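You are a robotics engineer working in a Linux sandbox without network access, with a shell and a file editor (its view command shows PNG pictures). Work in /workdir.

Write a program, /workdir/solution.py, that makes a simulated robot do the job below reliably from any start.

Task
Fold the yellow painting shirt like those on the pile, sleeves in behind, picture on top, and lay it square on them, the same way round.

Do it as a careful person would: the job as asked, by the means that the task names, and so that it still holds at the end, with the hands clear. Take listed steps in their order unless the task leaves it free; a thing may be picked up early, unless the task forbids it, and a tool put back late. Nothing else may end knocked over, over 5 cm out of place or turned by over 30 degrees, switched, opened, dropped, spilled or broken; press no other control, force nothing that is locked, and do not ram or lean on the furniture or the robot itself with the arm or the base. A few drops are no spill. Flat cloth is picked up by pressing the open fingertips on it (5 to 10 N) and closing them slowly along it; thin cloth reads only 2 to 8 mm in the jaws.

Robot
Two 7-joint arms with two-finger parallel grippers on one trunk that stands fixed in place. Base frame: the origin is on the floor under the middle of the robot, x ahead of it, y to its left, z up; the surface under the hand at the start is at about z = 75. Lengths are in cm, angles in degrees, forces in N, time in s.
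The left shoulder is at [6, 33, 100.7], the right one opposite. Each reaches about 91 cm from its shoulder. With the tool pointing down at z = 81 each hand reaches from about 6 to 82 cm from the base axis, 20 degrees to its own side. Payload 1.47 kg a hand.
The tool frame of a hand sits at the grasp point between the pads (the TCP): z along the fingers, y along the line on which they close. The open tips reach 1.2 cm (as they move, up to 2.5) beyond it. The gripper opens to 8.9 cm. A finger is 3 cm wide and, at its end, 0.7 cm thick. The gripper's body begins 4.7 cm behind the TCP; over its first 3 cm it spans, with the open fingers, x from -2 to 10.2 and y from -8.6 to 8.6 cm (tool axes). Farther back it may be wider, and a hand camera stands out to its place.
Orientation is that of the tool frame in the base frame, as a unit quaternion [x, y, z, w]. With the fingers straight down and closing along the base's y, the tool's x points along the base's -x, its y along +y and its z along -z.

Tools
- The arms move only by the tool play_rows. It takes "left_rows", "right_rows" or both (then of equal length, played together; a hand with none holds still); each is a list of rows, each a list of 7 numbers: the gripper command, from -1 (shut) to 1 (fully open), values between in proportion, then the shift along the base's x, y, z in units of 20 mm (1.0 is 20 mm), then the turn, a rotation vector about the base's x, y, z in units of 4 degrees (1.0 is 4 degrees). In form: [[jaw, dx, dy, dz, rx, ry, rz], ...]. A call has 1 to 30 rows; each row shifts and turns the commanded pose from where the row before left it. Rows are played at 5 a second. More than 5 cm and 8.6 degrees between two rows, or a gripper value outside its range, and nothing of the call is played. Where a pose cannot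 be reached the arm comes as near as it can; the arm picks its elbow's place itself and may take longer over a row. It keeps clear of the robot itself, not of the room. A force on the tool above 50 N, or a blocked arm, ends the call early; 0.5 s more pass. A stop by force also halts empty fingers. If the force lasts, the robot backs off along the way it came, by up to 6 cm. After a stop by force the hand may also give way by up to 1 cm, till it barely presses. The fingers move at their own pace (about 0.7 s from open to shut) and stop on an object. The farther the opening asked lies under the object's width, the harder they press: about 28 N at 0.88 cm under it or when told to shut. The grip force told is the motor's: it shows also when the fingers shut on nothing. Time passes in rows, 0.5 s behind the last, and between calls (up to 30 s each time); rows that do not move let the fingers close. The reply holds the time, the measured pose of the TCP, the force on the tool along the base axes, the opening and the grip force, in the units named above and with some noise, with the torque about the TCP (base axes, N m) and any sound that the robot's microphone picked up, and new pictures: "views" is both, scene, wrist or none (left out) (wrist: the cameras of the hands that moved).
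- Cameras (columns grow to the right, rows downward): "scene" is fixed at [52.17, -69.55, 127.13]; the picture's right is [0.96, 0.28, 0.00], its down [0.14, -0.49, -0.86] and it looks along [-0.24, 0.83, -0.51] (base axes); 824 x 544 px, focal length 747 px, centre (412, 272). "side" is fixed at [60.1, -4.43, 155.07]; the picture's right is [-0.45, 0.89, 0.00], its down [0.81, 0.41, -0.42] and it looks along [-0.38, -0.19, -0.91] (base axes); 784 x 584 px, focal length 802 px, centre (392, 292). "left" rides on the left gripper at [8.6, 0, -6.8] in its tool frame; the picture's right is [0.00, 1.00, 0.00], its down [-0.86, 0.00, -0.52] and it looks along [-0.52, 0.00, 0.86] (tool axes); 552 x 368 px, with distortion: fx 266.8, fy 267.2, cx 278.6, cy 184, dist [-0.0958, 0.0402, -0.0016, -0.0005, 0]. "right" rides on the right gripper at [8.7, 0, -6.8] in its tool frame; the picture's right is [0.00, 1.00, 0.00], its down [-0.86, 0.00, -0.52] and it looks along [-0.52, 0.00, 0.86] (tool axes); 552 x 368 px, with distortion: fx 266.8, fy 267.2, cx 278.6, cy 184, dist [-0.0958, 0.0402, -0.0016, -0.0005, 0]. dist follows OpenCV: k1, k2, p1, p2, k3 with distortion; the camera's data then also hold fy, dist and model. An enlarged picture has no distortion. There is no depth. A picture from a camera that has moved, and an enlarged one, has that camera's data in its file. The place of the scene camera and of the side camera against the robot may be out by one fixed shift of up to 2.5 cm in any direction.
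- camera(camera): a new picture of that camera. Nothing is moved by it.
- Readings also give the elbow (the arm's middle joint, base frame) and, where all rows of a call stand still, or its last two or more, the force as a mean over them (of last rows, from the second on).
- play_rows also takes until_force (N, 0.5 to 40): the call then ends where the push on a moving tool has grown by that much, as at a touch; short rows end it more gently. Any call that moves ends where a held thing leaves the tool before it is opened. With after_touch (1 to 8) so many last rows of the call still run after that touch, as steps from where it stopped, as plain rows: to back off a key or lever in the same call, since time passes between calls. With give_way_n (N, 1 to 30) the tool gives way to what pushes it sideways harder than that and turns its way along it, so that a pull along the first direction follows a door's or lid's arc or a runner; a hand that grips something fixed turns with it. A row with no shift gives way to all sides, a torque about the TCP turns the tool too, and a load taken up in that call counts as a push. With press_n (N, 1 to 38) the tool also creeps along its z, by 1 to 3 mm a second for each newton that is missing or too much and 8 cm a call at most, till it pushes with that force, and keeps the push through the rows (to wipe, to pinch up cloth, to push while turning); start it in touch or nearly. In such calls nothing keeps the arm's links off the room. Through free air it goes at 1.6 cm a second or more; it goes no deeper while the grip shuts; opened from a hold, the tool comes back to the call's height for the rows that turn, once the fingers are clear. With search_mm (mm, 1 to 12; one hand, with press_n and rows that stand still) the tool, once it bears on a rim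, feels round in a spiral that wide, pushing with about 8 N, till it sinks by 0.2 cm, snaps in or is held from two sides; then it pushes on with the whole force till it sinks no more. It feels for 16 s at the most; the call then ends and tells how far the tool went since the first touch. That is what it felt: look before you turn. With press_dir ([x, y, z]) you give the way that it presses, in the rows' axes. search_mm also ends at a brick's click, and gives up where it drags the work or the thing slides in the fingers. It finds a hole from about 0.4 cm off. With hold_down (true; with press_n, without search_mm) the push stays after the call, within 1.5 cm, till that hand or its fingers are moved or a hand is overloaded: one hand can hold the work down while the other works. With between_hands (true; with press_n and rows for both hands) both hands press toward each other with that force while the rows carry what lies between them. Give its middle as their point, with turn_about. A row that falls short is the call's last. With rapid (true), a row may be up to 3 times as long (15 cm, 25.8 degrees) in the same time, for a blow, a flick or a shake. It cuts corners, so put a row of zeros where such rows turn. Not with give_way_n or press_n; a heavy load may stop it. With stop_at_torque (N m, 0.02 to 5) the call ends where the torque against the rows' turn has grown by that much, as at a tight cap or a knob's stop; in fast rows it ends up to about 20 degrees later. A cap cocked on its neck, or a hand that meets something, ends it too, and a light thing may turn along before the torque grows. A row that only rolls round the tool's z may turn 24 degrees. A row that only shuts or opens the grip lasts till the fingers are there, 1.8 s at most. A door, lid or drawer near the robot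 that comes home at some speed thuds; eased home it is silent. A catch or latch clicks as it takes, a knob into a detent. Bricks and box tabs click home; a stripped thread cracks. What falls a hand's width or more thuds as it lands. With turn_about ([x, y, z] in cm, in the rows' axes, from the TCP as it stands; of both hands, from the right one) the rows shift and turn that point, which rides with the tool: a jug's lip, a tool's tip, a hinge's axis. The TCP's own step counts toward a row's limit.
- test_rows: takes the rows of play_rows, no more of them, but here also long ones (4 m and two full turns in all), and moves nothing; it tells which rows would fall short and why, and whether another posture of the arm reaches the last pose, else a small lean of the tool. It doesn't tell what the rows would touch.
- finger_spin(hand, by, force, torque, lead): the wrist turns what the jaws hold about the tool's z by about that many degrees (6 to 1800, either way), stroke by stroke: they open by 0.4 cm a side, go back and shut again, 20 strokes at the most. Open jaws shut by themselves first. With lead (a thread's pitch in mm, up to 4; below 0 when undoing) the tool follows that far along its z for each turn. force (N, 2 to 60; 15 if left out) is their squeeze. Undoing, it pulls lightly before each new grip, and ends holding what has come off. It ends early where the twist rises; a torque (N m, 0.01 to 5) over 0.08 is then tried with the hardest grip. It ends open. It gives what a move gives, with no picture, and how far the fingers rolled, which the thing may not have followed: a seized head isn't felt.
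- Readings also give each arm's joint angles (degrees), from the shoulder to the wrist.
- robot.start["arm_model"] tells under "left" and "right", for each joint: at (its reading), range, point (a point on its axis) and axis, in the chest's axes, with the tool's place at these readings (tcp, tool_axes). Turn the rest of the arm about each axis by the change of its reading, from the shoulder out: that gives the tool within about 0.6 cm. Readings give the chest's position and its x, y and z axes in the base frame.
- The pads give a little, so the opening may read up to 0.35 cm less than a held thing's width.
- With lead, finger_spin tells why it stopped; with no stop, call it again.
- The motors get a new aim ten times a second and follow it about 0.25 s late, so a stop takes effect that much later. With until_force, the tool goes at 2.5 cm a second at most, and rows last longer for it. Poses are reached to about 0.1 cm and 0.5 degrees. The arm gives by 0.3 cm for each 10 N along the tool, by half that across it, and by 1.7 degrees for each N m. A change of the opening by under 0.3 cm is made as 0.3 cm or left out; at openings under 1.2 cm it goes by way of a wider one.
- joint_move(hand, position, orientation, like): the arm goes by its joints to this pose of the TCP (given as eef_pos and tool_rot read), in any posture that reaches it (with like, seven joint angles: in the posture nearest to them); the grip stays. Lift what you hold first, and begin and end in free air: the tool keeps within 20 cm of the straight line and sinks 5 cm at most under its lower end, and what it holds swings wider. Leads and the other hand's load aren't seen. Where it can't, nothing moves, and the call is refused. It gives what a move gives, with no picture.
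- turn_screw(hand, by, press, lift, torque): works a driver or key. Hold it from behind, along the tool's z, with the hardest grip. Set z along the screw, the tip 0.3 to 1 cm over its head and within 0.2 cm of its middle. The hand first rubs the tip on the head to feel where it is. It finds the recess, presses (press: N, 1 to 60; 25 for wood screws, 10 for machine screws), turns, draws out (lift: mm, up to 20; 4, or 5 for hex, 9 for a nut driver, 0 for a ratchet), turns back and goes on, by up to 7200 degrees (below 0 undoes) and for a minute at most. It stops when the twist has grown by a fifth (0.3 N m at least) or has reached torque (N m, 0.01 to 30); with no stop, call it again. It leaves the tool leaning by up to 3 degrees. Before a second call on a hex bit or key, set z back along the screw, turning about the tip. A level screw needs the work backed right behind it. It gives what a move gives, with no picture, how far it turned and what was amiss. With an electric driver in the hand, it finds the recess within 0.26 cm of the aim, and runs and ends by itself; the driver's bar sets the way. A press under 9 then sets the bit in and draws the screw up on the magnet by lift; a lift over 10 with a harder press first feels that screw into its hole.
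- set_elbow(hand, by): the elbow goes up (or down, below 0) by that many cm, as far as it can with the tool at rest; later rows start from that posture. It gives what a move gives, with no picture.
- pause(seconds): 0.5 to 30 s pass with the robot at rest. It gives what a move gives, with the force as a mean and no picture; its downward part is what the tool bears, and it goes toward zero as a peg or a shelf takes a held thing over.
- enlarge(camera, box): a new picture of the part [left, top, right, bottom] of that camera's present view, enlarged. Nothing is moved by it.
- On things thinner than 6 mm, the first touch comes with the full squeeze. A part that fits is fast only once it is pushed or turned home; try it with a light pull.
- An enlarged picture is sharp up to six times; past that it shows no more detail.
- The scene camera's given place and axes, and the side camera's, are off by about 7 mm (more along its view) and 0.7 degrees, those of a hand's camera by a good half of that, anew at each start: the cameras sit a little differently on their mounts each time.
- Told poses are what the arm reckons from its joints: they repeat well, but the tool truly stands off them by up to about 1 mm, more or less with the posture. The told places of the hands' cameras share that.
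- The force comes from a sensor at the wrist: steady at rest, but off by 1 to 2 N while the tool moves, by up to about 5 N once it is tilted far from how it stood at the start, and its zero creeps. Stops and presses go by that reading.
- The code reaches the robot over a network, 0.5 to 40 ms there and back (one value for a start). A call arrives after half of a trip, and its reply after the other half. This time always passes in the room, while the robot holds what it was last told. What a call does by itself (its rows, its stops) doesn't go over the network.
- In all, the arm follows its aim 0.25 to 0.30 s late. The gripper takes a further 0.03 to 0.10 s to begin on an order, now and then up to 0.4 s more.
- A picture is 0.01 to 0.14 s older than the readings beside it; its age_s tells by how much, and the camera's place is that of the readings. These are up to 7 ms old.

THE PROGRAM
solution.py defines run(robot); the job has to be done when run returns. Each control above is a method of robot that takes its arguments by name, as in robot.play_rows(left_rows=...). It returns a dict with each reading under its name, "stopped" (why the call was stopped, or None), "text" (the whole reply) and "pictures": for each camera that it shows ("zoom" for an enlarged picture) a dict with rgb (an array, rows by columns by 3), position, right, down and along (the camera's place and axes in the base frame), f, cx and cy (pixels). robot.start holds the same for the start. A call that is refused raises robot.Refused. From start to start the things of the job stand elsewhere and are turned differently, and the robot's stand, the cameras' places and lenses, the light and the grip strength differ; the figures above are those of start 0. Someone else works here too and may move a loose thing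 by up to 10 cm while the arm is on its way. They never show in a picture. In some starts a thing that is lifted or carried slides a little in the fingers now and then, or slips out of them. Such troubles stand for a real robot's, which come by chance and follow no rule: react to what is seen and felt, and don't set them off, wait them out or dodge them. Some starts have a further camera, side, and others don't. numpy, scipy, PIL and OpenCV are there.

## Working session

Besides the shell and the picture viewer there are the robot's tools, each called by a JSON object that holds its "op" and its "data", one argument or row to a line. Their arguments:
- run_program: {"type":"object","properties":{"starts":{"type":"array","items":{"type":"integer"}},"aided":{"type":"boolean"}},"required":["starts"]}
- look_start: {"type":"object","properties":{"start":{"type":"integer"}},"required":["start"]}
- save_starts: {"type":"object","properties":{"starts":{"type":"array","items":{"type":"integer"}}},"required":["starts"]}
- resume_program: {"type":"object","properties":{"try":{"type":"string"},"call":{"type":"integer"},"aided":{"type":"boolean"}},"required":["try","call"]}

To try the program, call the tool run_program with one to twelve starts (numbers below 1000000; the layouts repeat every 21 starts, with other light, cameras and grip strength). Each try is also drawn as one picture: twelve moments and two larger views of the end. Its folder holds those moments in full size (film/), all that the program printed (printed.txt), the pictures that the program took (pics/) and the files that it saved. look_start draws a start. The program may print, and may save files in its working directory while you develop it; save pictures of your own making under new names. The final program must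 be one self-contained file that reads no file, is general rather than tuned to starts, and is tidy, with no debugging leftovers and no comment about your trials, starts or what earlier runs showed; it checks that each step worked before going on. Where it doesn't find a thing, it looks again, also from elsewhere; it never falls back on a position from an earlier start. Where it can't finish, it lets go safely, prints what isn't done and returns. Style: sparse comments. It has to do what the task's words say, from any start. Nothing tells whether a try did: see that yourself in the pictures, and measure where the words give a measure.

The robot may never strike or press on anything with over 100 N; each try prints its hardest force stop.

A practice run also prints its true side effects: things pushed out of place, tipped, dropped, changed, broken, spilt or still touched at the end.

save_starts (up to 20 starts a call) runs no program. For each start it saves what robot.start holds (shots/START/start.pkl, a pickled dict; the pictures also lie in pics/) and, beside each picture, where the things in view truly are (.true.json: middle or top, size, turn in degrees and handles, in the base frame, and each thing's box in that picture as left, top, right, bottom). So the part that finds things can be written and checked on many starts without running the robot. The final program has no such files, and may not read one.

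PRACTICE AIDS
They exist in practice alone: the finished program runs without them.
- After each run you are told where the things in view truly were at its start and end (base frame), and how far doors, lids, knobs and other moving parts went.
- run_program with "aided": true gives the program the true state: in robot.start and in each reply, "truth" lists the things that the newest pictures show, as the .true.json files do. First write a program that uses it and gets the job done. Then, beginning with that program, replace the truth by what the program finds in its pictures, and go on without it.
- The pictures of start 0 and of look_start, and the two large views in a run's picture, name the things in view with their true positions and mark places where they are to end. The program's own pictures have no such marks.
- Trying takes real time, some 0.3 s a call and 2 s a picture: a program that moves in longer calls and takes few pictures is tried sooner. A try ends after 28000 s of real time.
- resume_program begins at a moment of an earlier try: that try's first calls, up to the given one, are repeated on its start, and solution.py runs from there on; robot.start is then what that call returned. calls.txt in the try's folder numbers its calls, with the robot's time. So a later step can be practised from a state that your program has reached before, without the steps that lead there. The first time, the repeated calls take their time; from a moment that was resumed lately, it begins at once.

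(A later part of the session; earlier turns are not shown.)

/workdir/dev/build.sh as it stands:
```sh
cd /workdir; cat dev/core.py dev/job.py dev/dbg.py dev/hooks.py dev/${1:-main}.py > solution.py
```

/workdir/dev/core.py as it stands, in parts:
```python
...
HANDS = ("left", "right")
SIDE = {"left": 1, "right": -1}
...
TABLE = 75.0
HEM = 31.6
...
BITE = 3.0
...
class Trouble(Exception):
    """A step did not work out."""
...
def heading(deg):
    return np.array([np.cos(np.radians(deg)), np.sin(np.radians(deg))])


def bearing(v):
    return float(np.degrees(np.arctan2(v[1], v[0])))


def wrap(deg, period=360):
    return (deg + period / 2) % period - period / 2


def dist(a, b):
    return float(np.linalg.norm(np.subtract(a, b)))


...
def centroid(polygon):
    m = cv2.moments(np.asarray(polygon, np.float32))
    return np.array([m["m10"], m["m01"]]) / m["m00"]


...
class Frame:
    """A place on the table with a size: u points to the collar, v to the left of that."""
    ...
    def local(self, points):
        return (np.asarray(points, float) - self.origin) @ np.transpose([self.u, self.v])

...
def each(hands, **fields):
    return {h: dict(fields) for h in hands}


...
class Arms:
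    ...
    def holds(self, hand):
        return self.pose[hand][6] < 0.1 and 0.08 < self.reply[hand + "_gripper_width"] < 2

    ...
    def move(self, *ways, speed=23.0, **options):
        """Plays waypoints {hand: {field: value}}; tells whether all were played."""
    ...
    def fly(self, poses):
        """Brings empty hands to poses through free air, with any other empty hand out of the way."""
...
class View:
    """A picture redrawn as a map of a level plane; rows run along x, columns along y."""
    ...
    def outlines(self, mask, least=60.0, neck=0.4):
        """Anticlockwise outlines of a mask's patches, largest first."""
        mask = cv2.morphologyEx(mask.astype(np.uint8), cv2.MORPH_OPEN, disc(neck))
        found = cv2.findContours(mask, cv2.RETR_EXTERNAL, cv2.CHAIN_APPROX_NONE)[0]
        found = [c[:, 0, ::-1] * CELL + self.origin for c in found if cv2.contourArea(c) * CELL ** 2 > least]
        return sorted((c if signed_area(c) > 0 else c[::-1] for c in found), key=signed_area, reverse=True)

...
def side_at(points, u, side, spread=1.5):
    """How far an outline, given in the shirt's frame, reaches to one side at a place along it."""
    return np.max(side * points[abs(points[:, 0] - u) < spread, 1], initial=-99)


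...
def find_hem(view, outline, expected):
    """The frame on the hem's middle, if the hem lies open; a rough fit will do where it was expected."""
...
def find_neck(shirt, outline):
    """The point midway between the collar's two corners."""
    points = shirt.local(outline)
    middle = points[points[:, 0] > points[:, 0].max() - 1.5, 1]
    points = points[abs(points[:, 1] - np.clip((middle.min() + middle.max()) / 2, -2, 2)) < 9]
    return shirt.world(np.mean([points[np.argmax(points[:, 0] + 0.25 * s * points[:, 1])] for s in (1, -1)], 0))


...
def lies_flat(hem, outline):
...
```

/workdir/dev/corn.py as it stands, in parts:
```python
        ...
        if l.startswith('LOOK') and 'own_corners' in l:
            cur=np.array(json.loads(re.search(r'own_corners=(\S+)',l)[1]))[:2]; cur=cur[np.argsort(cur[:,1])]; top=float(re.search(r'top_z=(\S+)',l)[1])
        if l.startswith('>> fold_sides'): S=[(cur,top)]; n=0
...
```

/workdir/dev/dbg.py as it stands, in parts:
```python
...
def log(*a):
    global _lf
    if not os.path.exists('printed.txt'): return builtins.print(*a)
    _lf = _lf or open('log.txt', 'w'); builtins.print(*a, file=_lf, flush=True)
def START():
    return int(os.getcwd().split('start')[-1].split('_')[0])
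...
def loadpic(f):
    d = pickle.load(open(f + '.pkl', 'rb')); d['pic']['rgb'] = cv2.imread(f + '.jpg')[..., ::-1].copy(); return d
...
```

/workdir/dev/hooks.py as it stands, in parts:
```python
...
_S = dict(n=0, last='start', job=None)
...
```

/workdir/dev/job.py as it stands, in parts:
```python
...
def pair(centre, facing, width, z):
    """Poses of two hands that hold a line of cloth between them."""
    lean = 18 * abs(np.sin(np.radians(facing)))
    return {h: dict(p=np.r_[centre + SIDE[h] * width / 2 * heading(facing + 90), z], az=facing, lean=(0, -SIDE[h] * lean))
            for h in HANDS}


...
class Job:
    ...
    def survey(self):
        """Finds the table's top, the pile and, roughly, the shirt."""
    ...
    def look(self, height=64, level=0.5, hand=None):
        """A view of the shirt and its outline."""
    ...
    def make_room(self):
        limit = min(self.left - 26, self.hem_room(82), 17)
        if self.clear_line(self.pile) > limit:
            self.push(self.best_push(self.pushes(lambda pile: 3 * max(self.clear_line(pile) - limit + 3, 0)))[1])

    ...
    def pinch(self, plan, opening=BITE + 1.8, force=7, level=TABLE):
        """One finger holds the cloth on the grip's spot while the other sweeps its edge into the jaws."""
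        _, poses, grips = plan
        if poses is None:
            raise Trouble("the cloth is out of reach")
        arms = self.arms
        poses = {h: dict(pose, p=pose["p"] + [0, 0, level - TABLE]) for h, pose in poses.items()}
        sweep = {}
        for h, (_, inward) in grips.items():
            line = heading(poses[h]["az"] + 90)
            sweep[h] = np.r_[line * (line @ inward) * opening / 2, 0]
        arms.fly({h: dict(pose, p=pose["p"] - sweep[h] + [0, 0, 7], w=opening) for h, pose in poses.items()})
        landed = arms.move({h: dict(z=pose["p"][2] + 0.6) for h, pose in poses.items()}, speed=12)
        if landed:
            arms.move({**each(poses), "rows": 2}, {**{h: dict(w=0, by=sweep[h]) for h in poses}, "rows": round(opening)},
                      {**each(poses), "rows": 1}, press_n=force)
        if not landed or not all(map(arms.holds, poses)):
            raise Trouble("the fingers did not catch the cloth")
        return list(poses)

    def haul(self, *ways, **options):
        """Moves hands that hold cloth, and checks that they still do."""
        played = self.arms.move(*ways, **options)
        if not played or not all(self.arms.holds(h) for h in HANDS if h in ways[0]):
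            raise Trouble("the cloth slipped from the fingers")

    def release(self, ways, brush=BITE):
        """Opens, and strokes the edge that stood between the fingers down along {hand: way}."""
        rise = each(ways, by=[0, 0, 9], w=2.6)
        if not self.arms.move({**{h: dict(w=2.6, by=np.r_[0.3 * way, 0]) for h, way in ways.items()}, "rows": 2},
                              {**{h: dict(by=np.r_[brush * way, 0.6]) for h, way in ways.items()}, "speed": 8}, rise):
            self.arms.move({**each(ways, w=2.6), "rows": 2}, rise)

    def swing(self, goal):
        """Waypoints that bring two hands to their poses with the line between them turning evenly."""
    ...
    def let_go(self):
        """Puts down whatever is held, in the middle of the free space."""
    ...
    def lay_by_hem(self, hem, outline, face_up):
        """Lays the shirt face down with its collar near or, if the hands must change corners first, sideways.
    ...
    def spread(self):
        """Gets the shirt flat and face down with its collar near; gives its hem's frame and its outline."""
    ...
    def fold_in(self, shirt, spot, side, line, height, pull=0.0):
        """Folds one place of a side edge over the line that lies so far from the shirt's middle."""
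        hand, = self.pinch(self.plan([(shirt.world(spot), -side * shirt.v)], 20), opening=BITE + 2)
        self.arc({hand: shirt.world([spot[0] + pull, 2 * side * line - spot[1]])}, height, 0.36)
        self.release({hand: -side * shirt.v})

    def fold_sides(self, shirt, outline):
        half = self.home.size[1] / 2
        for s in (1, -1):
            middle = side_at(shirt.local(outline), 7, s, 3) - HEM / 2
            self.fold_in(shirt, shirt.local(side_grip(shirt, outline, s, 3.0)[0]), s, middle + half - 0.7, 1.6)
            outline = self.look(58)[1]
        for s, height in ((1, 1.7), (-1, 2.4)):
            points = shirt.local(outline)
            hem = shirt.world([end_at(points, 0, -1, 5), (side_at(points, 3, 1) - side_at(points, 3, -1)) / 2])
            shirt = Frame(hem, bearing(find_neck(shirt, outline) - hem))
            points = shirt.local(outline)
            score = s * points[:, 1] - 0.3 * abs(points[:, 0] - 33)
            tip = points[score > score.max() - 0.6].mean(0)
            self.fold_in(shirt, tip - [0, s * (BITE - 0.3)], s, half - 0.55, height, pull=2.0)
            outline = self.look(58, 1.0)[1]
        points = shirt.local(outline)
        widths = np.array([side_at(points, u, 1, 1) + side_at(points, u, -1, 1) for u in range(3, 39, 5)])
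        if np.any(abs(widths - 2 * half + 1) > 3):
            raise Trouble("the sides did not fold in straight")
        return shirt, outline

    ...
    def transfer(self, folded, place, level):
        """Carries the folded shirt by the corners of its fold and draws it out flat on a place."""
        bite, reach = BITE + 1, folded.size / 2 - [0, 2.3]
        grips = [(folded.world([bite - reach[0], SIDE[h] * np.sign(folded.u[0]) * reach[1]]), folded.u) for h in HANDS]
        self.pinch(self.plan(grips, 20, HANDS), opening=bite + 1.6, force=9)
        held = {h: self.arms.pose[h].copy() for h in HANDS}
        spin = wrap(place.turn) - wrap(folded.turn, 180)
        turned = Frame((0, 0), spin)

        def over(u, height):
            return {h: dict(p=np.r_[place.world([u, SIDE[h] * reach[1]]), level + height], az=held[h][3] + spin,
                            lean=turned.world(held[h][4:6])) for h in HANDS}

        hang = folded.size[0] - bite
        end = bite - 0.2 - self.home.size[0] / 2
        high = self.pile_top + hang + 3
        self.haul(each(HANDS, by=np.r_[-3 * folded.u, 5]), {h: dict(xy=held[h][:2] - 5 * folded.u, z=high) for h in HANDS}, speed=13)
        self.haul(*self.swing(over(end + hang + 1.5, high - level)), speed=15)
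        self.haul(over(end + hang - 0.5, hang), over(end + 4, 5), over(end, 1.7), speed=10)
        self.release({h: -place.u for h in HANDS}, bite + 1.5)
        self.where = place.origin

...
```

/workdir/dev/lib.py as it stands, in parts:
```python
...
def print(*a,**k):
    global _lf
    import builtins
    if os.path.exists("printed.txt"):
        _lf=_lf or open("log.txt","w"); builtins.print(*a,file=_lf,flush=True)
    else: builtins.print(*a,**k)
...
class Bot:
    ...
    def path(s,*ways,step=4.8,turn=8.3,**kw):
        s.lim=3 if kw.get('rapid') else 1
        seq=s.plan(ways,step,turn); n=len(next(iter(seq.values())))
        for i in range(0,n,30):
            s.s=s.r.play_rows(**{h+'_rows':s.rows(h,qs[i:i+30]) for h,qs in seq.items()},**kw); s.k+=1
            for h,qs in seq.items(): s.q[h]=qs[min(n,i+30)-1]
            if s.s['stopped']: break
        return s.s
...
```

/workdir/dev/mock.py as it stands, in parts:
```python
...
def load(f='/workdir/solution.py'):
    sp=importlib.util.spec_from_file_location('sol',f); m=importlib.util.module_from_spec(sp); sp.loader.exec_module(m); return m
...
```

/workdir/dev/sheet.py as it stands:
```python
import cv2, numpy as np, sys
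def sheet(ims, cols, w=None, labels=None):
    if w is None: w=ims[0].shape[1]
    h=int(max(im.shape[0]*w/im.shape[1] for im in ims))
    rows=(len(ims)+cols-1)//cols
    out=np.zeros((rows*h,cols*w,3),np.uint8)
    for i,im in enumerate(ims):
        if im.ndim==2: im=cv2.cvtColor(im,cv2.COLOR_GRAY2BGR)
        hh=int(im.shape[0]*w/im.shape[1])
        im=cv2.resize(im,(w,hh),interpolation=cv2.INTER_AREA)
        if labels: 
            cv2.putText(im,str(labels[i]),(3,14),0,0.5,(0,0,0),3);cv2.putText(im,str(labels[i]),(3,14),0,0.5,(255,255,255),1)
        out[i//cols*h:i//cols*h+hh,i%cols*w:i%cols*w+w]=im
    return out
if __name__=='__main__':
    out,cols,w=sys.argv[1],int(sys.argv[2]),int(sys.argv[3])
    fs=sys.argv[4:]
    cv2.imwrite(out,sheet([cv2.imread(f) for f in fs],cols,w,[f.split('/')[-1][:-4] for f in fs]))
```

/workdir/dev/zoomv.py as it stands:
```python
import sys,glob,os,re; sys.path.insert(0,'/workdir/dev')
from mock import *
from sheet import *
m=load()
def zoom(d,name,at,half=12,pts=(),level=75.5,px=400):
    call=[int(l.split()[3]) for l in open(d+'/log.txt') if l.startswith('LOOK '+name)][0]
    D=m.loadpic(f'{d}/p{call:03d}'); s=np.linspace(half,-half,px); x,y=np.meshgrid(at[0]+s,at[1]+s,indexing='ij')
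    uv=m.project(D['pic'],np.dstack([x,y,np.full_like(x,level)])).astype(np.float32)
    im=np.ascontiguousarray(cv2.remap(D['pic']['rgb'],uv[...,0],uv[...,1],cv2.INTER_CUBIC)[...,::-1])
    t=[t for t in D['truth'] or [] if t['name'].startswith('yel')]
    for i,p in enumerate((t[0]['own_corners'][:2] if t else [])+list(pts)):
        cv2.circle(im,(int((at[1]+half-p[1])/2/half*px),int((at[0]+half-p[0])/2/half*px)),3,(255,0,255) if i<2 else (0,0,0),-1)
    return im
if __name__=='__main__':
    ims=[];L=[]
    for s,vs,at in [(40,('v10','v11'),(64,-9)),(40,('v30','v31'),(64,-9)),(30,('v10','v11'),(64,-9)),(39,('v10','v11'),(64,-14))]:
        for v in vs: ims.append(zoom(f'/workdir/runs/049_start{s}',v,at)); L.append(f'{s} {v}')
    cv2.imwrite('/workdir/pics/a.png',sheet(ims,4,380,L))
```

```bash
cd /workdir; cat > dev/w1.py <<'P'
import sys,glob,os,re; sys.path.insert(0,'/workdir/dev')
from mock import *
m=load(); np.set_printoptions(precision=1,suppress=True,linewidth=220,floatmode='fixed')
def get(d,call):
    D=m.loadpic(f'{d}/p{call:03d}'); w,l=pickle.load(open(f'{d}/w{call:03d}.pkl','rb')); v=m.View(D['pic'],w,l)
    t=[t for t in D['truth'] if t['name'].startswith('yel')][0]
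    o=min(v.outlines(v.cloth),key=lambda o:m.dist(m.centroid(o),t['centre'][:2])); return v,o,t
A=[]
for run in sys.argv[1:]:
  for d in sorted(glob.glob(f'/workdir/runs/{run}_start*')):
    seq=[]
    for l in open(d+'/log.txt'):
        if l.startswith('LOOK'): call=int(l.split()[3])
        if l.startswith('>> fold_sides'): seq=[]
        if l.startswith(('>> fold_in','STRIP')):
            g=re.search(r'F\(\[(.*?)\],(.*?),\[.*?\]\),\[(.*?)\],(-?1),(.*?),',l); seq.append((call,g))
            if l.startswith('STRIP'):
                (c2,g2),(c3,g3),(c4,_)=seq[2:5]; row=[]
                V=[get(d,c) for c in(c2,c3,c4)]
                p=m.Frame(np.array(g2[1].split(),float),float(g2[2])); o=V[0][1]; pts=p.local(o)
                F=m.Frame(p.origin,m.bearing(m.find_neck(p,o)-p.origin))
                n=[F.local(x[2]['neck'][:2])[1] for x in V]; e=[F.local(m.find_neck(F,x[1]))[1] for x in V]
                tip=[float(g[3].split()[1]) for g in(g2,g3)]
                r=[np.mean([m.side_at(F.local(x[1]),u,1) for u in(24,30,36)]) for x in V[1:]]; lft=np.mean([m.side_at(F.local(V[2][1]),u,-1) for u in(24,30,36)])
                A.append([n[0],n[1]-n[0],n[2]-n[0],e[1],e[2],*r,lft,r[1]+lft,float(g2[5]),*tip]); print(d[-2:],np.array(A[-1]))
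print('neck0 dn1 dn2 est1 est2 R1 R2 L2 W line tips'); print(np.mean(A,0),np.std(A,0),sep='\n')
P
python3 dev/w1.py 049; python3 dev/w1.py 048
```

```text
26 [  0.3  -0.4  -0.1   0.0  -0.1   8.5   8.4   8.5  16.9   8.4  16.9 -14.8]
28 [ -0.1  -0.3  -0.1  -0.4  -0.2   9.0   9.0   9.2  18.2   8.8  13.9 -17.5]
30 [  0.2  -0.5   0.1  -0.6  -0.2   8.3   8.3   8.9  17.2   8.7  16.8 -15.4]
30 [  0.2  -0.3   0.5  -0.3   0.6   8.4   8.7   8.2  16.8   8.7  17.2 -16.2]
32 [  0.8  -0.3  -0.4  -0.4  -0.5   8.5   8.5  10.5  19.0   8.9  14.9 -15.5]
34 [ -0.0  -0.2  -0.3  -0.4  -0.3   9.3   9.4   8.9  18.2   8.6  19.7 -20.0]
34 [ -0.3  -0.2  -0.0  -0.9   0.0   8.3   9.2  10.1  19.3   8.6  16.1 -16.0]
36 [  0.4  -0.5  -0.3  -0.8  -0.2   8.7   9.4   9.1  18.4   8.6  16.1 -15.8]
38 [  0.1   0.0   0.6  -0.6   0.5   9.0   9.6   8.8  18.4   8.7  19.7 -14.7]
39 [  0.1  -0.1   0.1   0.0   0.4   9.8   9.9   8.1  18.0   8.8  20.6 -16.1]
39 [ -0.1  -0.1   0.1  -0.2   0.0  10.1  10.0   9.4  19.5   8.8  17.5 -17.2]
40 [ -0.2  -0.4   0.4  -0.5  -0.8   8.1   7.1   9.4  16.5   8.8  15.1 -15.7]
40 [  0.5  -0.2   0.5  -0.3   0.2   7.7   7.9   8.9  16.8   8.8  14.4 -15.7]
42 [  0.5  -0.8  -0.5  -0.8  -0.6   7.6   7.5   9.1  16.6   8.6  15.9 -13.8]
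44 [ -0.2   0.0   0.5   0.1   0.5  10.0  10.2   8.2  18.5   8.7  17.6 -16.6]
58 [  0.6  -0.5   0.0  -0.6   0.1   8.0   8.2   8.4  16.6   8.5  15.9 -14.5]
neck0 dn1 dn2 est1 est2 R1 R2 L2 W line tips
[  0.2  -0.3   0.1  -0.4  -0.0   8.7   8.8   9.0  17.8   8.7  16.8 -16.0]
[0.3 0.2 0.3 0.3 0.4 0.7 0.9 0.6 1.0 0.1 1.9 1.4]
21 [  0.2  -0.3  -0.4  -0.4  -0.4   8.8   8.8  10.4  19.2   9.3  16.7 -19.0]
22 [  0.8  -0.3  -0.3  -0.4  -0.5   8.3   8.2  10.6  18.8   9.0  16.8 -20.2]
22 [  0.6   0.0  -0.1  -0.1  -0.3   9.2   9.2   9.9  19.1   9.0  16.5 -18.5]
23 [ -0.1  -0.4  -0.5  -0.1  -0.5   8.6   8.6  10.4  19.0   9.3  15.5 -18.9]
24 [  0.1  -0.2   0.0  -0.3  -0.0   8.8   8.9   9.4  18.3   9.3  14.7 -14.5]
25 [  0.1  -0.2  -0.1  -0.3  -0.1   9.9   9.9   9.5  19.4   9.3  16.4 -14.4]
27 [  0.2  -0.1  -0.2  -0.0  -0.1   8.8   8.8  10.1  18.9   9.2  15.1 -15.5]
29 [ -0.9  -0.2  -0.2  -1.0  -0.1   9.9  10.7   9.6  20.3   9.2  15.7 -19.2]
31 [ -0.6   0.0   0.5  -0.1   0.3   9.1   9.3   8.7  18.0   9.1  19.2 -15.1]
33 [  0.1  -0.8  -0.8  -0.4  -0.6   9.9   9.9  10.0  19.9   9.2  16.1 -15.0]
35 [ -0.3   0.0   0.0  -0.1   0.0  10.1  10.2   9.3  19.4   9.3  18.8 -18.0]
37 [  0.2  -0.2  -0.1  -0.2  -0.1   8.3   8.4   9.5  17.9   9.1  15.5 -14.9]
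37 [  0.2  -0.2   0.1  -0.2   0.2   9.6   9.8   9.0  18.8   9.1  16.2 -14.7]
41 [  0.7  -0.2  -0.1  -0.3  -0.2   8.8   8.8  10.3  19.1   9.2  13.7 -15.9]
41 [  0.5  -0.5  -0.4  -0.6  -0.5   8.6   8.5   9.5  18.0   9.2  15.2 -15.7]
neck0 dn1 dn2 est1 est2 R1 R2 L2 W line tips
[  0.1  -0.2  -0.2  -0.3  -0.2   9.1   9.2   9.7  18.9   9.2  16.1 -16.6]
[0.4 0.2 0.3 0.2 0.3 0.6 0.7 0.5 0.7 0.1 1.4 2.0]
```

```bash
cd /workdir; python3 - <<'P'
def sub(s,a,b):
    assert s.count(a)==1,(a,s.count(a)); return s.replace(a,b)
j=open('dev/job.py').read()
a=j.index('        arms = self.arms\n        poses = {h: dict(pose, p=pose["p"] + [0, 0, level'); b=j.index('    def haul')
j=j[:a]+'''        arms, empty = self.arms, list(poses)
        sweep = {}
        for h, (_, inward) in grips.items():
            line = heading(poses[h]["az"] + 90)
            sweep[h] = np.r_[line * (line @ inward) * opening / 2, 0]

        def over(height, share):
            return {h: dict(poses[h], p=poses[h]["p"] - share * sweep[h] + [0, 0, level - TABLE + height], w=opening) for h in empty}

        arms.fly(over(7, 1))
        for share, press in ((1, force), (0.7, force + 2)):
            if not arms.move(over(0.6, share), speed=12):
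                break
            arms.move({**each(empty), "rows": 2}, {**{h: dict(w=0, by=sweep[h]) for h in empty}, "rows": round(opening)},
                      {**each(empty), "rows": 1}, press_n=press)
            empty = [h for h in poses if not arms.holds(h)]
            if not empty:
                return list(poses)
            arms.move(each(empty, by=[0, 0, 4]), {**over(4, 0.7), "rows": 4})
        raise Trouble("the fingers did not catch the cloth")

'''+j[b:]
j=sub(j,'''            self.fold_in(shirt, tip - [0, s * (BITE - 0.3)], s, half - 0.55, height, pull=2.0)
''','''            slack = 0.2 * (s * tip[1] - HEM / 2)
            self.fold_in(shirt, tip - [0, s * (BITE - 0.3)], s, half - slack, height, pull=2.0)
''')
j=sub(j,'end = bite - 0.2 - self.home.size[0] / 2','end = bite - 0.6 - self.home.size[0] / 2')
open('dev/job.py','w').write(j)
P
cat > dev/e4.py <<'P'

VAR = dict(extra=0, low=0)
def lay(self, end, facing, length, width, drop, crosswise=False):
    arms = self.arms
    if drop > 40 and not crosswise: width += VAR['extra']; low = VAR['low']
    else: low = 0
    ahead = heading(facing)
    now = wrap(bearing(arms.tip("left") - arms.tip("right")) - 90)
    twist = {h: 90 * np.sign(-facing if abs(facing) > 45 else arms.pose[h][3] - now) * crosswise for h in HANDS}
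    def at(back, height):
        poses = pair(end - back * ahead, facing, width, TABLE + height)
        return {h: dict(pose, az=facing + twist[h]) for h, pose in poses.items()}
    self.haul(each(HANDS, by=[0, 0, 5]), *self.swing(at(length + 4, drop + 5)))
    self.haul(at(length - 1, drop - 2), at(8, 5), {**at(0, 0.5 if low else 1.5), "speed": 12})
    self.ends, self.expected = [arms.tip(h)[:2] for h in HANDS], facing
    ways = {h: ahead if crosswise else SIDE[h] * heading(facing + 90) for h in HANDS}
    if low:
        for h in HANDS: arms.pose[h][2] += 0
        arms.move({**{h: dict(w=2.6, by=np.r_[1.0 * way, 0.1]) for h, way in ways.items()}, "rows": 2},
                  {**{h: dict(by=np.r_[low * way, 0.2]) for h, way in ways.items()}, "speed": 8}, each(ways, by=[0, 0, 9]))
    else: self.release(ways)
    self.where = end - length / 2 * ahead
Job.lay = lay
@guarded
def run(robot):
    j = Job(robot); j.survey(); j.make_room(); hem, outline = j.spread()
    V = [(0, 0), (1.2, 0), (2.4, 0), (0, 4.5), (1.2, 4.5), (2.4, 4.5)]
    rng = np.random.default_rng(START())
    for k in list(rng.permutation(6)) + list(rng.permutation(6)):
        VAR.update(extra=V[k][0], low=V[k][1])
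        try:
            settled = j.lay_by_hem(hem, outline, False)
            view, outline = j.look(); hem = find_hem(view, outline, j.expected)
            log('VARIANT', *V[k], settled, _S['name'], bool(hem and lies_flat(hem, outline)))
            if hem is None: raise Trouble('no hem')
        except Trouble:
            j.let_go(); VAR.update(extra=0, low=0); hem, outline = j.spread()
P
sed -i 's/^CAP = .*/CAP = 470/' dev/dbg.py; sh dev/build.sh e4; python3 dev/mock2.py 5 2>&1 | grep -E "=====|!!|EXC|Error|Not done|VARIANT|Traceback" | head
```

```text
===== 5
VARIANT 1.2 0 True v09_lay_by_hem True
VARIANT 1.2 4.5 True v10_lay_by_hem True
VARIANT 2.4 0 True v11_lay_by_hem True
VARIANT 0 4.5 True v12_lay_by_hem True
VARIANT 2.4 4.5 True v13_lay_by_hem True
VARIANT 0 0 True v14_lay_by_hem True
VARIANT 1.2 4.5 True v15_lay_by_hem True
VARIANT 0 0 True v16_lay_by_hem True
VARIANT 1.2 0 True v17_lay_by_hem True
```

{"op": "run_program", "data": {
  "starts": [21,22,26,27,28,30,34,36,38,39,40,44],
  "aided": true
}}

```text
start 21: the program ran to its end; ended at 472 s after 197 calls; force stops 0; side effects: smock is still touched; picture: runs/050_start21/film.png
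truly, at the start (base frame, cm): yellow painting shirt middle [46.1, -20.8, 77.6], its own corners (two of the hem, then the upper outer ends) [[47.7, -21.8, 75.1], [45.5, -15.5, 75.1], [44.0, -11.5, 75.5], [51.2, -29.3, 75.1]], the middle of its top edge [48.2, -9.5, 75.1], 24% lying open; folded painting shirt middle [36.0, -58.2, 78.1], turned -95.0 degrees
truly, at the end (base frame, cm): yellow painting shirt middle [18.9, -4.1, 103.4], its own corners (two of the hem, then the upper outer ends) [[24.0, 8.5, 121.5], [23.9, -17.0, 123.2], [20.6, -20.8, 90.8], [21.5, 8.6, 92.0]], the middle of its top edge [16.5, -3.1, 84.5], 22% lying open
EXC RuntimeError('time cap')

start 22: the program ran to its end; ended at 457 s after 191 calls; force stops 0; side effects: none; picture: runs/050_start22/film.png
truly, at the start (base frame, cm): yellow painting shirt middle [50.0, -8.1, 77.6], its own corners (two of the hem, then the upper outer ends) [[51.8, -8.5, 75.1], [47.6, -3.3, 75.1], [44.9, 0.0, 75.5], [57.5, -14.4, 75.1]], the middle of its top edge [48.3, 3.3, 75.1], 24% lying open; folded painting shirt middle [37.6, -41.8, 78.1], turned -69.0 degrees; folded painting shirt middle [38.4, -40.9, 76.0], turned -72.0 degrees
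truly, at the end (base frame, cm): yellow painting shirt middle [47.8, -0.7, 75.4], its own corners (two of the hem, then the upper outer ends) [[69.9, 15.9, 75.2], [70.9, -15.4, 75.8], [38.0, -15.4, 75.1], [34.1, 15.0, 76.6]], the middle of its top edge [27.9, -1.2, 75.2], 93% lying open; folded painting shirt middle [37.6, -41.8, 78.1], turned -69.0 degrees; folded painting shirt middle [38.4, -40.9, 76.0], turned -72.0 degrees

start 26: the program ran to its end; ended at 474 s after 210 calls; force stops 0; side effects: smock is still touched; picture: runs/050_start26/film.png
truly, at the start (base frame, cm): yellow painting shirt middle [57.0, -15.6, 77.6], its own corners (two of the hem, then the upper outer ends) [[58.7, -16.5, 75.1], [55.8, -10.4, 75.1], [54.0, -6.6, 75.5], [62.9, -23.6, 75.1]], the middle of its top edge [58.0, -4.2, 75.1], 24% lying open; folded painting shirt middle [41.9, -52.3, 78.1], turned -77.0 degrees; folded painting shirt middle [42.9, -51.0, 76.0], turned -79.0 degrees
truly, at the end (base frame, cm): yellow painting shirt middle [20.5, -0.3, 103.4], its own corners (two of the hem, then the upper outer ends) [[24.0, 12.9, 121.6], [23.7, -12.8, 121.9], [22.7, -16.0, 92.2], [23.5, 14.9, 90.8]], the middle of its top edge [21.2, -1.2, 83.9], 18% lying open
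EXC RuntimeError('time cap')

start 27: the program ran to its end; ended at 472 s after 195 calls; force stops 0; side effects: none; picture: runs/050_start27/film.png
truly, at the start (base frame, cm): yellow painting shirt middle [59.6, -7.1, 77.6], its own corners (two of the hem, then the upper outer ends) [[61.5, -7.5, 75.1], [57.3, -2.2, 75.1], [54.7, 1.1, 75.5], [67.1, -13.5, 75.1]], the middle of its top edge [58.1, 4.3, 75.1], 24% lying open; folded painting shirt middle [59.0, -48.6, 78.1], turned -100.0 degrees; folded painting shirt middle [59.9, -48.9, 76.0], turned -103.0 degrees
truly, at the end (base frame, cm): yellow painting shirt middle [47.8, -0.3, 75.5], its own corners (two of the hem, then the upper outer ends) [[70.2, 16.6, 75.2], [70.8, -15.5, 76.0], [40.8, -17.2, 75.1], [41.2, 17.9, 75.1]], the middle of its top edge [27.5, -0.8, 74.7], 93% lying open; folded painting shirt middle [59.0, -48.6, 78.1], turned -100.0 degrees; folded painting shirt middle [59.9, -48.9, 76.0], turned -103.0 degrees
EXC RuntimeError('time cap')

start 28: the program ran to its end; ended at 431 s after 184 calls; force stops 0; side effects: none; picture: runs/050_start28/film.png
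truly, at the start (base frame, cm): yellow painting shirt middle [51.5, 2.8, 77.6], its own corners (two of the hem, then the upper outer ends) [[53.2, 2.1, 75.1], [50.0, 7.9, 75.1], [47.9, 11.6, 75.5], [57.9, -4.8, 75.1]], the middle of its top edge [51.8, 14.3, 75.1], 24% lying open; folded painting shirt middle [45.2, -34.8, 78.1], turned -83.0 degrees; folded painting shirt middle [46.4, -33.9, 76.0], turned -85.0 degrees
truly, at the end (base frame, cm): yellow painting shirt middle [48.5, 1.8, 75.4], its own corners (two of the hem, then the upper outer ends) [[70.6, 18.2, 76.2], [71.0, -12.2, 75.2], [40.6, -16.8, 75.7], [38.5, 23.0, 75.1]], the middle of its top edge [28.3, 0.7, 75.1], 96% lying open; folded painting shirt middle [45.2, -34.8, 78.1], turned -83.0 degrees; folded painting shirt middle [46.3, -33.9, 76.0], turned -85.0 degrees

start 30: the program ran to its end; ended at 431 s after 184 calls; force stops 0; side effects: none; picture: runs/050_start30/film.png
truly, at the start (base frame, cm): yellow painting shirt middle [48.9, 2.9, 77.6], its own corners (two of the hem, then the upper outer ends) [[50.8, 3.0, 75.1], [45.3, 6.8, 75.1], [41.9, 9.2, 75.5], [58.0, -1.1, 75.1]], the middle of its top edge [44.2, 13.3, 75.1], 24% lying open; folded painting shirt middle [44.8, -38.0, 78.1], turned -102.0 degrees; folded painting shirt middle [45.8, -38.1, 76.0], turned -105.0 degrees
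truly, at the end (base frame, cm): yellow painting shirt middle [47.8, 0.5, 75.4], its own corners (two of the hem, then the upper outer ends) [[70.8, 15.3, 75.2], [70.2, -15.6, 75.7], [33.7, -15.1, 77.0], [38.4, 15.8, 75.1]], the middle of its top edge [28.0, 0.8, 75.2], 93% lying open; folded painting shirt middle [44.8, -38.0, 78.1], turned -102.0 degrees; folded painting shirt middle [45.8, -38.1, 76.0], turned -105.0 degrees

start 34: the program ran to its end; ended at 402 s after 164 calls; force stops 0; side effects: none; picture: runs/050_start34/film.png
truly, at the start (base frame, cm): yellow painting shirt middle [55.2, -16.3, 77.6], its own corners (two of the hem, then the upper outer ends) [[56.9, -17.2, 75.1], [54.3, -11.0, 75.1], [52.6, -7.1, 75.5], [60.8, -24.4, 75.1]], the middle of its top edge [56.7, -4.9, 75.1], 24% lying open; folded painting shirt middle [62.3, -43.4, 78.1], turned -60.0 degrees; folded painting shirt middle [62.9, -42.9, 76.0], turned -62.0 degrees
truly, at the end (base frame, cm): yellow painting shirt middle [49.0, -0.5, 75.4], its own corners (two of the hem, then the upper outer ends) [[72.1, 14.6, 75.2], [70.7, -15.2, 75.2], [35.3, -16.1, 76.3], [41.2, 17.3, 75.1]], the middle of its top edge [29.2, -0.5, 75.2], 94% lying open; folded painting shirt middle [62.3, -43.4, 78.1], turned -60.0 degrees; folded painting shirt middle [62.9, -42.9, 76.0], turned -62.0 degrees

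start 36: the program ran to its end; ended at 463 s after 203 calls; force stops 0; side effects: none; picture: runs/050_start36/film.png
truly, at the start (base frame, cm): yellow painting shirt middle [55.9, -3.0, 77.6], its own corners (two of the hem, then the upper outer ends) [[57.8, -2.9, 75.1], [52.3, 0.9, 75.1], [48.9, 3.3, 75.5], [65.0, -7.1, 75.1]], the middle of its top edge [51.2, 7.5, 75.1], 24% lying open; folded painting shirt middle [55.1, -41.5, 78.1], turned -70.0 degrees; folded painting shirt middle [56.0, -40.6, 76.0], turned -73.0 degrees
truly, at the end (base frame, cm): yellow painting shirt middle [48.5, -0.4, 75.4], its own corners (two of the hem, then the upper outer ends) [[71.2, 14.6, 75.7], [70.6, -14.8, 75.3], [38.2, -15.2, 75.1], [39.2, 16.9, 75.1]], the middle of its top edge [28.5, -0.4, 75.2], 94% lying open; folded painting shirt middle [55.1, -41.5, 78.1], turned -70.0 degrees; folded painting shirt middle [56.0, -40.6, 76.0], turned -73.0 degrees

start 38: the program ran to its end; ended at 474 s after 200 calls; force stops 0; side effects: smock is still touched; picture: runs/050_start38/film.png
truly, at the start (base frame, cm): yellow painting shirt middle [54.3, -10.6, 77.6], its own corners (two of the hem, then the upper outer ends) [[56.0, -11.2, 75.1], [52.5, -5.5, 75.1], [50.3, -1.9, 75.5], [61.0, -17.8, 75.1]], the middle of its top edge [54.0, 0.9, 75.1], 24% lying open; folded painting shirt middle [48.2, -43.4, 78.1], turned -82.0 degrees; folded painting shirt middle [49.4, -42.4, 76.0], turned -85.0 degrees
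truly, at the end (base frame, cm): yellow painting shirt middle [18.2, 0.1, 102.5], its own corners (two of the hem, then the upper outer ends) [[24.1, 14.0, 121.3], [23.4, -14.1, 121.3], [19.2, -16.2, 89.1], [19.5, 16.2, 90.6]], the middle of its top edge [15.2, 0.7, 83.2], 23% lying open
EXC RuntimeError('time cap')

start 39: the program ran to its end; ended at 440 s after 182 calls; force stops 0; side effects: none; picture: runs/050_start39/film.png
truly, at the start (base frame, cm): yellow painting shirt middle [59.8, -12.2, 77.6], its own corners (two of the hem, then the upper outer ends) [[61.7, -12.5, 75.1], [57.2, -7.6, 75.1], [54.3, -4.5, 75.5], [67.8, -18.0, 75.1]], the middle of its top edge [57.4, -1.0, 75.1], 24% lying open; folded painting shirt middle [50.5, -45.3, 78.1], turned -92.0 degrees; folded painting shirt middle [51.5, -45.2, 76.0], turned -95.0 degrees
truly, at the end (base frame, cm): yellow painting shirt middle [47.7, -4.3, 75.4], its own corners (two of the hem, then the upper outer ends) [[70.2, 10.9, 75.2], [70.4, -19.0, 75.5], [39.9, -21.1, 75.1], [39.0, 17.7, 75.1]], the middle of its top edge [27.7, -4.8, 74.7], 96% lying open

start 40: the program ran to its end; ended at 428 s after 189 calls; force stops 0; side effects: none; picture: runs/050_start40/film.png
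truly, at the start (base frame, cm): yellow painting shirt middle [49.5, -11.5, 77.6], its own corners (two of the hem, then the upper outer ends) [[51.2, -12.2, 75.1], [48.0, -6.4, 75.1], [46.0, -2.7, 75.5], [55.8, -19.1, 75.1]], the middle of its top edge [49.9, 0.0, 75.1], 24% lying open; folded painting shirt middle [37.9, -39.9, 78.1], turned -86.0 degrees; folded painting shirt middle [39.1, -39.2, 76.0], turned -88.0 degrees
truly, at the end (base frame, cm): yellow painting shirt middle [48.5, -0.7, 75.4], its own corners (two of the hem, then the upper outer ends) [[70.2, 15.1, 75.3], [71.1, -14.1, 75.3], [39.8, -14.5, 75.1], [39.9, 14.2, 75.1]], the middle of its top edge [28.5, -1.4, 75.2], 93% lying open; folded painting shirt middle [37.9, -39.9, 78.1], turned -86.0 degrees; folded painting shirt middle [39.1, -39.2, 76.0], turned -88.0 degrees

start 44: the program ran to its end; ended at 470 s after 197 calls; force stops 0; side effects: smock is still touched; picture: runs/050_start44/film.png
truly, at the start (base frame, cm): yellow painting shirt middle [65.3, -19.6, 77.6], its own corners (two of the hem, then the upper outer ends) [[66.7, -20.9, 75.1], [65.4, -14.3, 75.1], [64.6, -10.2, 75.5], [69.0, -28.8, 75.1]], the middle of its top edge [69.1, -8.8, 75.1], 24% lying open; folded painting shirt middle [53.4, -51.9, 78.1], turned -82.0 degrees; folded painting shirt middle [54.5, -50.9, 76.0], turned -85.0 degrees
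truly, at the end (base frame, cm): yellow painting shirt middle [53.5, -9.7, 75.4], its own corners (two of the hem, then the upper outer ends) [[75.4, 2.5, 75.2], [76.0, -22.7, 75.3], [46.0, -27.8, 75.1], [42.2, 13.8, 75.5]], the middle of its top edge [33.7, -10.6, 75.2], 93% lying open; folded painting shirt middle [54.5, -50.9, 76.0], turned -85.0 degrees; folded painting shirt middle [53.4, -51.9, 78.1], turned -82.0 degrees
EXC RuntimeError('time cap')
```

```bash
cd /workdir; cat > dev/v1.py <<'P'
import sys,glob,re,numpy as np,json,collections; sys.path.insert(0,'/workdir/dev')
from zoomv import *
np.set_printoptions(precision=2,suppress=True,linewidth=220,floatmode='fixed')
A=collections.defaultdict(list); I=collections.defaultdict(list)
for d in sorted(glob.glob(f'/workdir/runs/{sys.argv[1]}_start*')):
    for l in open(d+'/log.txt'):
        if l.startswith('LOOK') and 'own_corners' in l:
            cur=np.array(json.loads(re.search(r'own_corners=(\S+)',l)[1]))[:2]; op=float(re.search(r'lies_open=(\S+)',l)[1])
        if l.startswith('#') and ' haul ' in l: F=[abs(float(x.split()[1])) for x in re.findall(r'F\[(.*?)\]',l)]; W=[float(x) for x in re.findall(r'w=(\S+)',l)]
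        if l.startswith('!!'): print(d[-2:],l.strip())
        if l.startswith('VARIANT'):
            t=l.split(); k=tuple(t[1:-3])
            if t[-3]=='True':
                A[k].append([np.linalg.norm(cur[0]-cur[1]),cur[:,2].mean()-75,op,np.mean(F),np.mean(W),t[-1]=='True'])
                im=zoom(d,t[-2],cur[:,:2].mean(0)-[14,0],18,px=300)[:95]; cv2.putText(im,d[-2:],(2,12),0,.4,(0,0,0)); I[k].append(im)
for k in sorted(A): print(k,len(A[k]),np.mean(A[k],0),np.std(A[k],0)[:2], 'min w',np.min(A[k],0)[0].round(1))
n=max(map(len,I.values())); cv2.imwrite('/workdir/pics/a.png',np.hstack([np.vstack(I[k]+[I[k][0]*0]*(n-len(I[k]))) for k in sorted(I)]))
P
python3 dev/v1.py 050
```

```text
26 !! TROUBLE hang_out the cloth slipped from the fingers
('0', '0') 23 [29.74  0.79  0.93  0.27  0.36  1.00] [0.82 0.51] min w 28.3
('0', '4.5') 19 [30.98  0.44  0.94  0.32  0.36  1.00] [0.81 0.29] min w 29.2
('1.2', '0') 23 [29.98  0.76  0.94  0.57  0.36  0.91] [0.88 0.45] min w 28.1
('1.2', '4.5') 22 [30.42  0.40  0.94  0.53  0.36  0.95] [1.03 0.28] min w 28.4
('2.4', '0') 22 [30.44  0.59  0.93  1.42  0.37  1.00] [0.90 0.41] min w 28.8
('2.4', '4.5') 22 [30.49  0.42  0.94  1.22  0.36  0.95] [0.88 0.22] min w 29.1
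```

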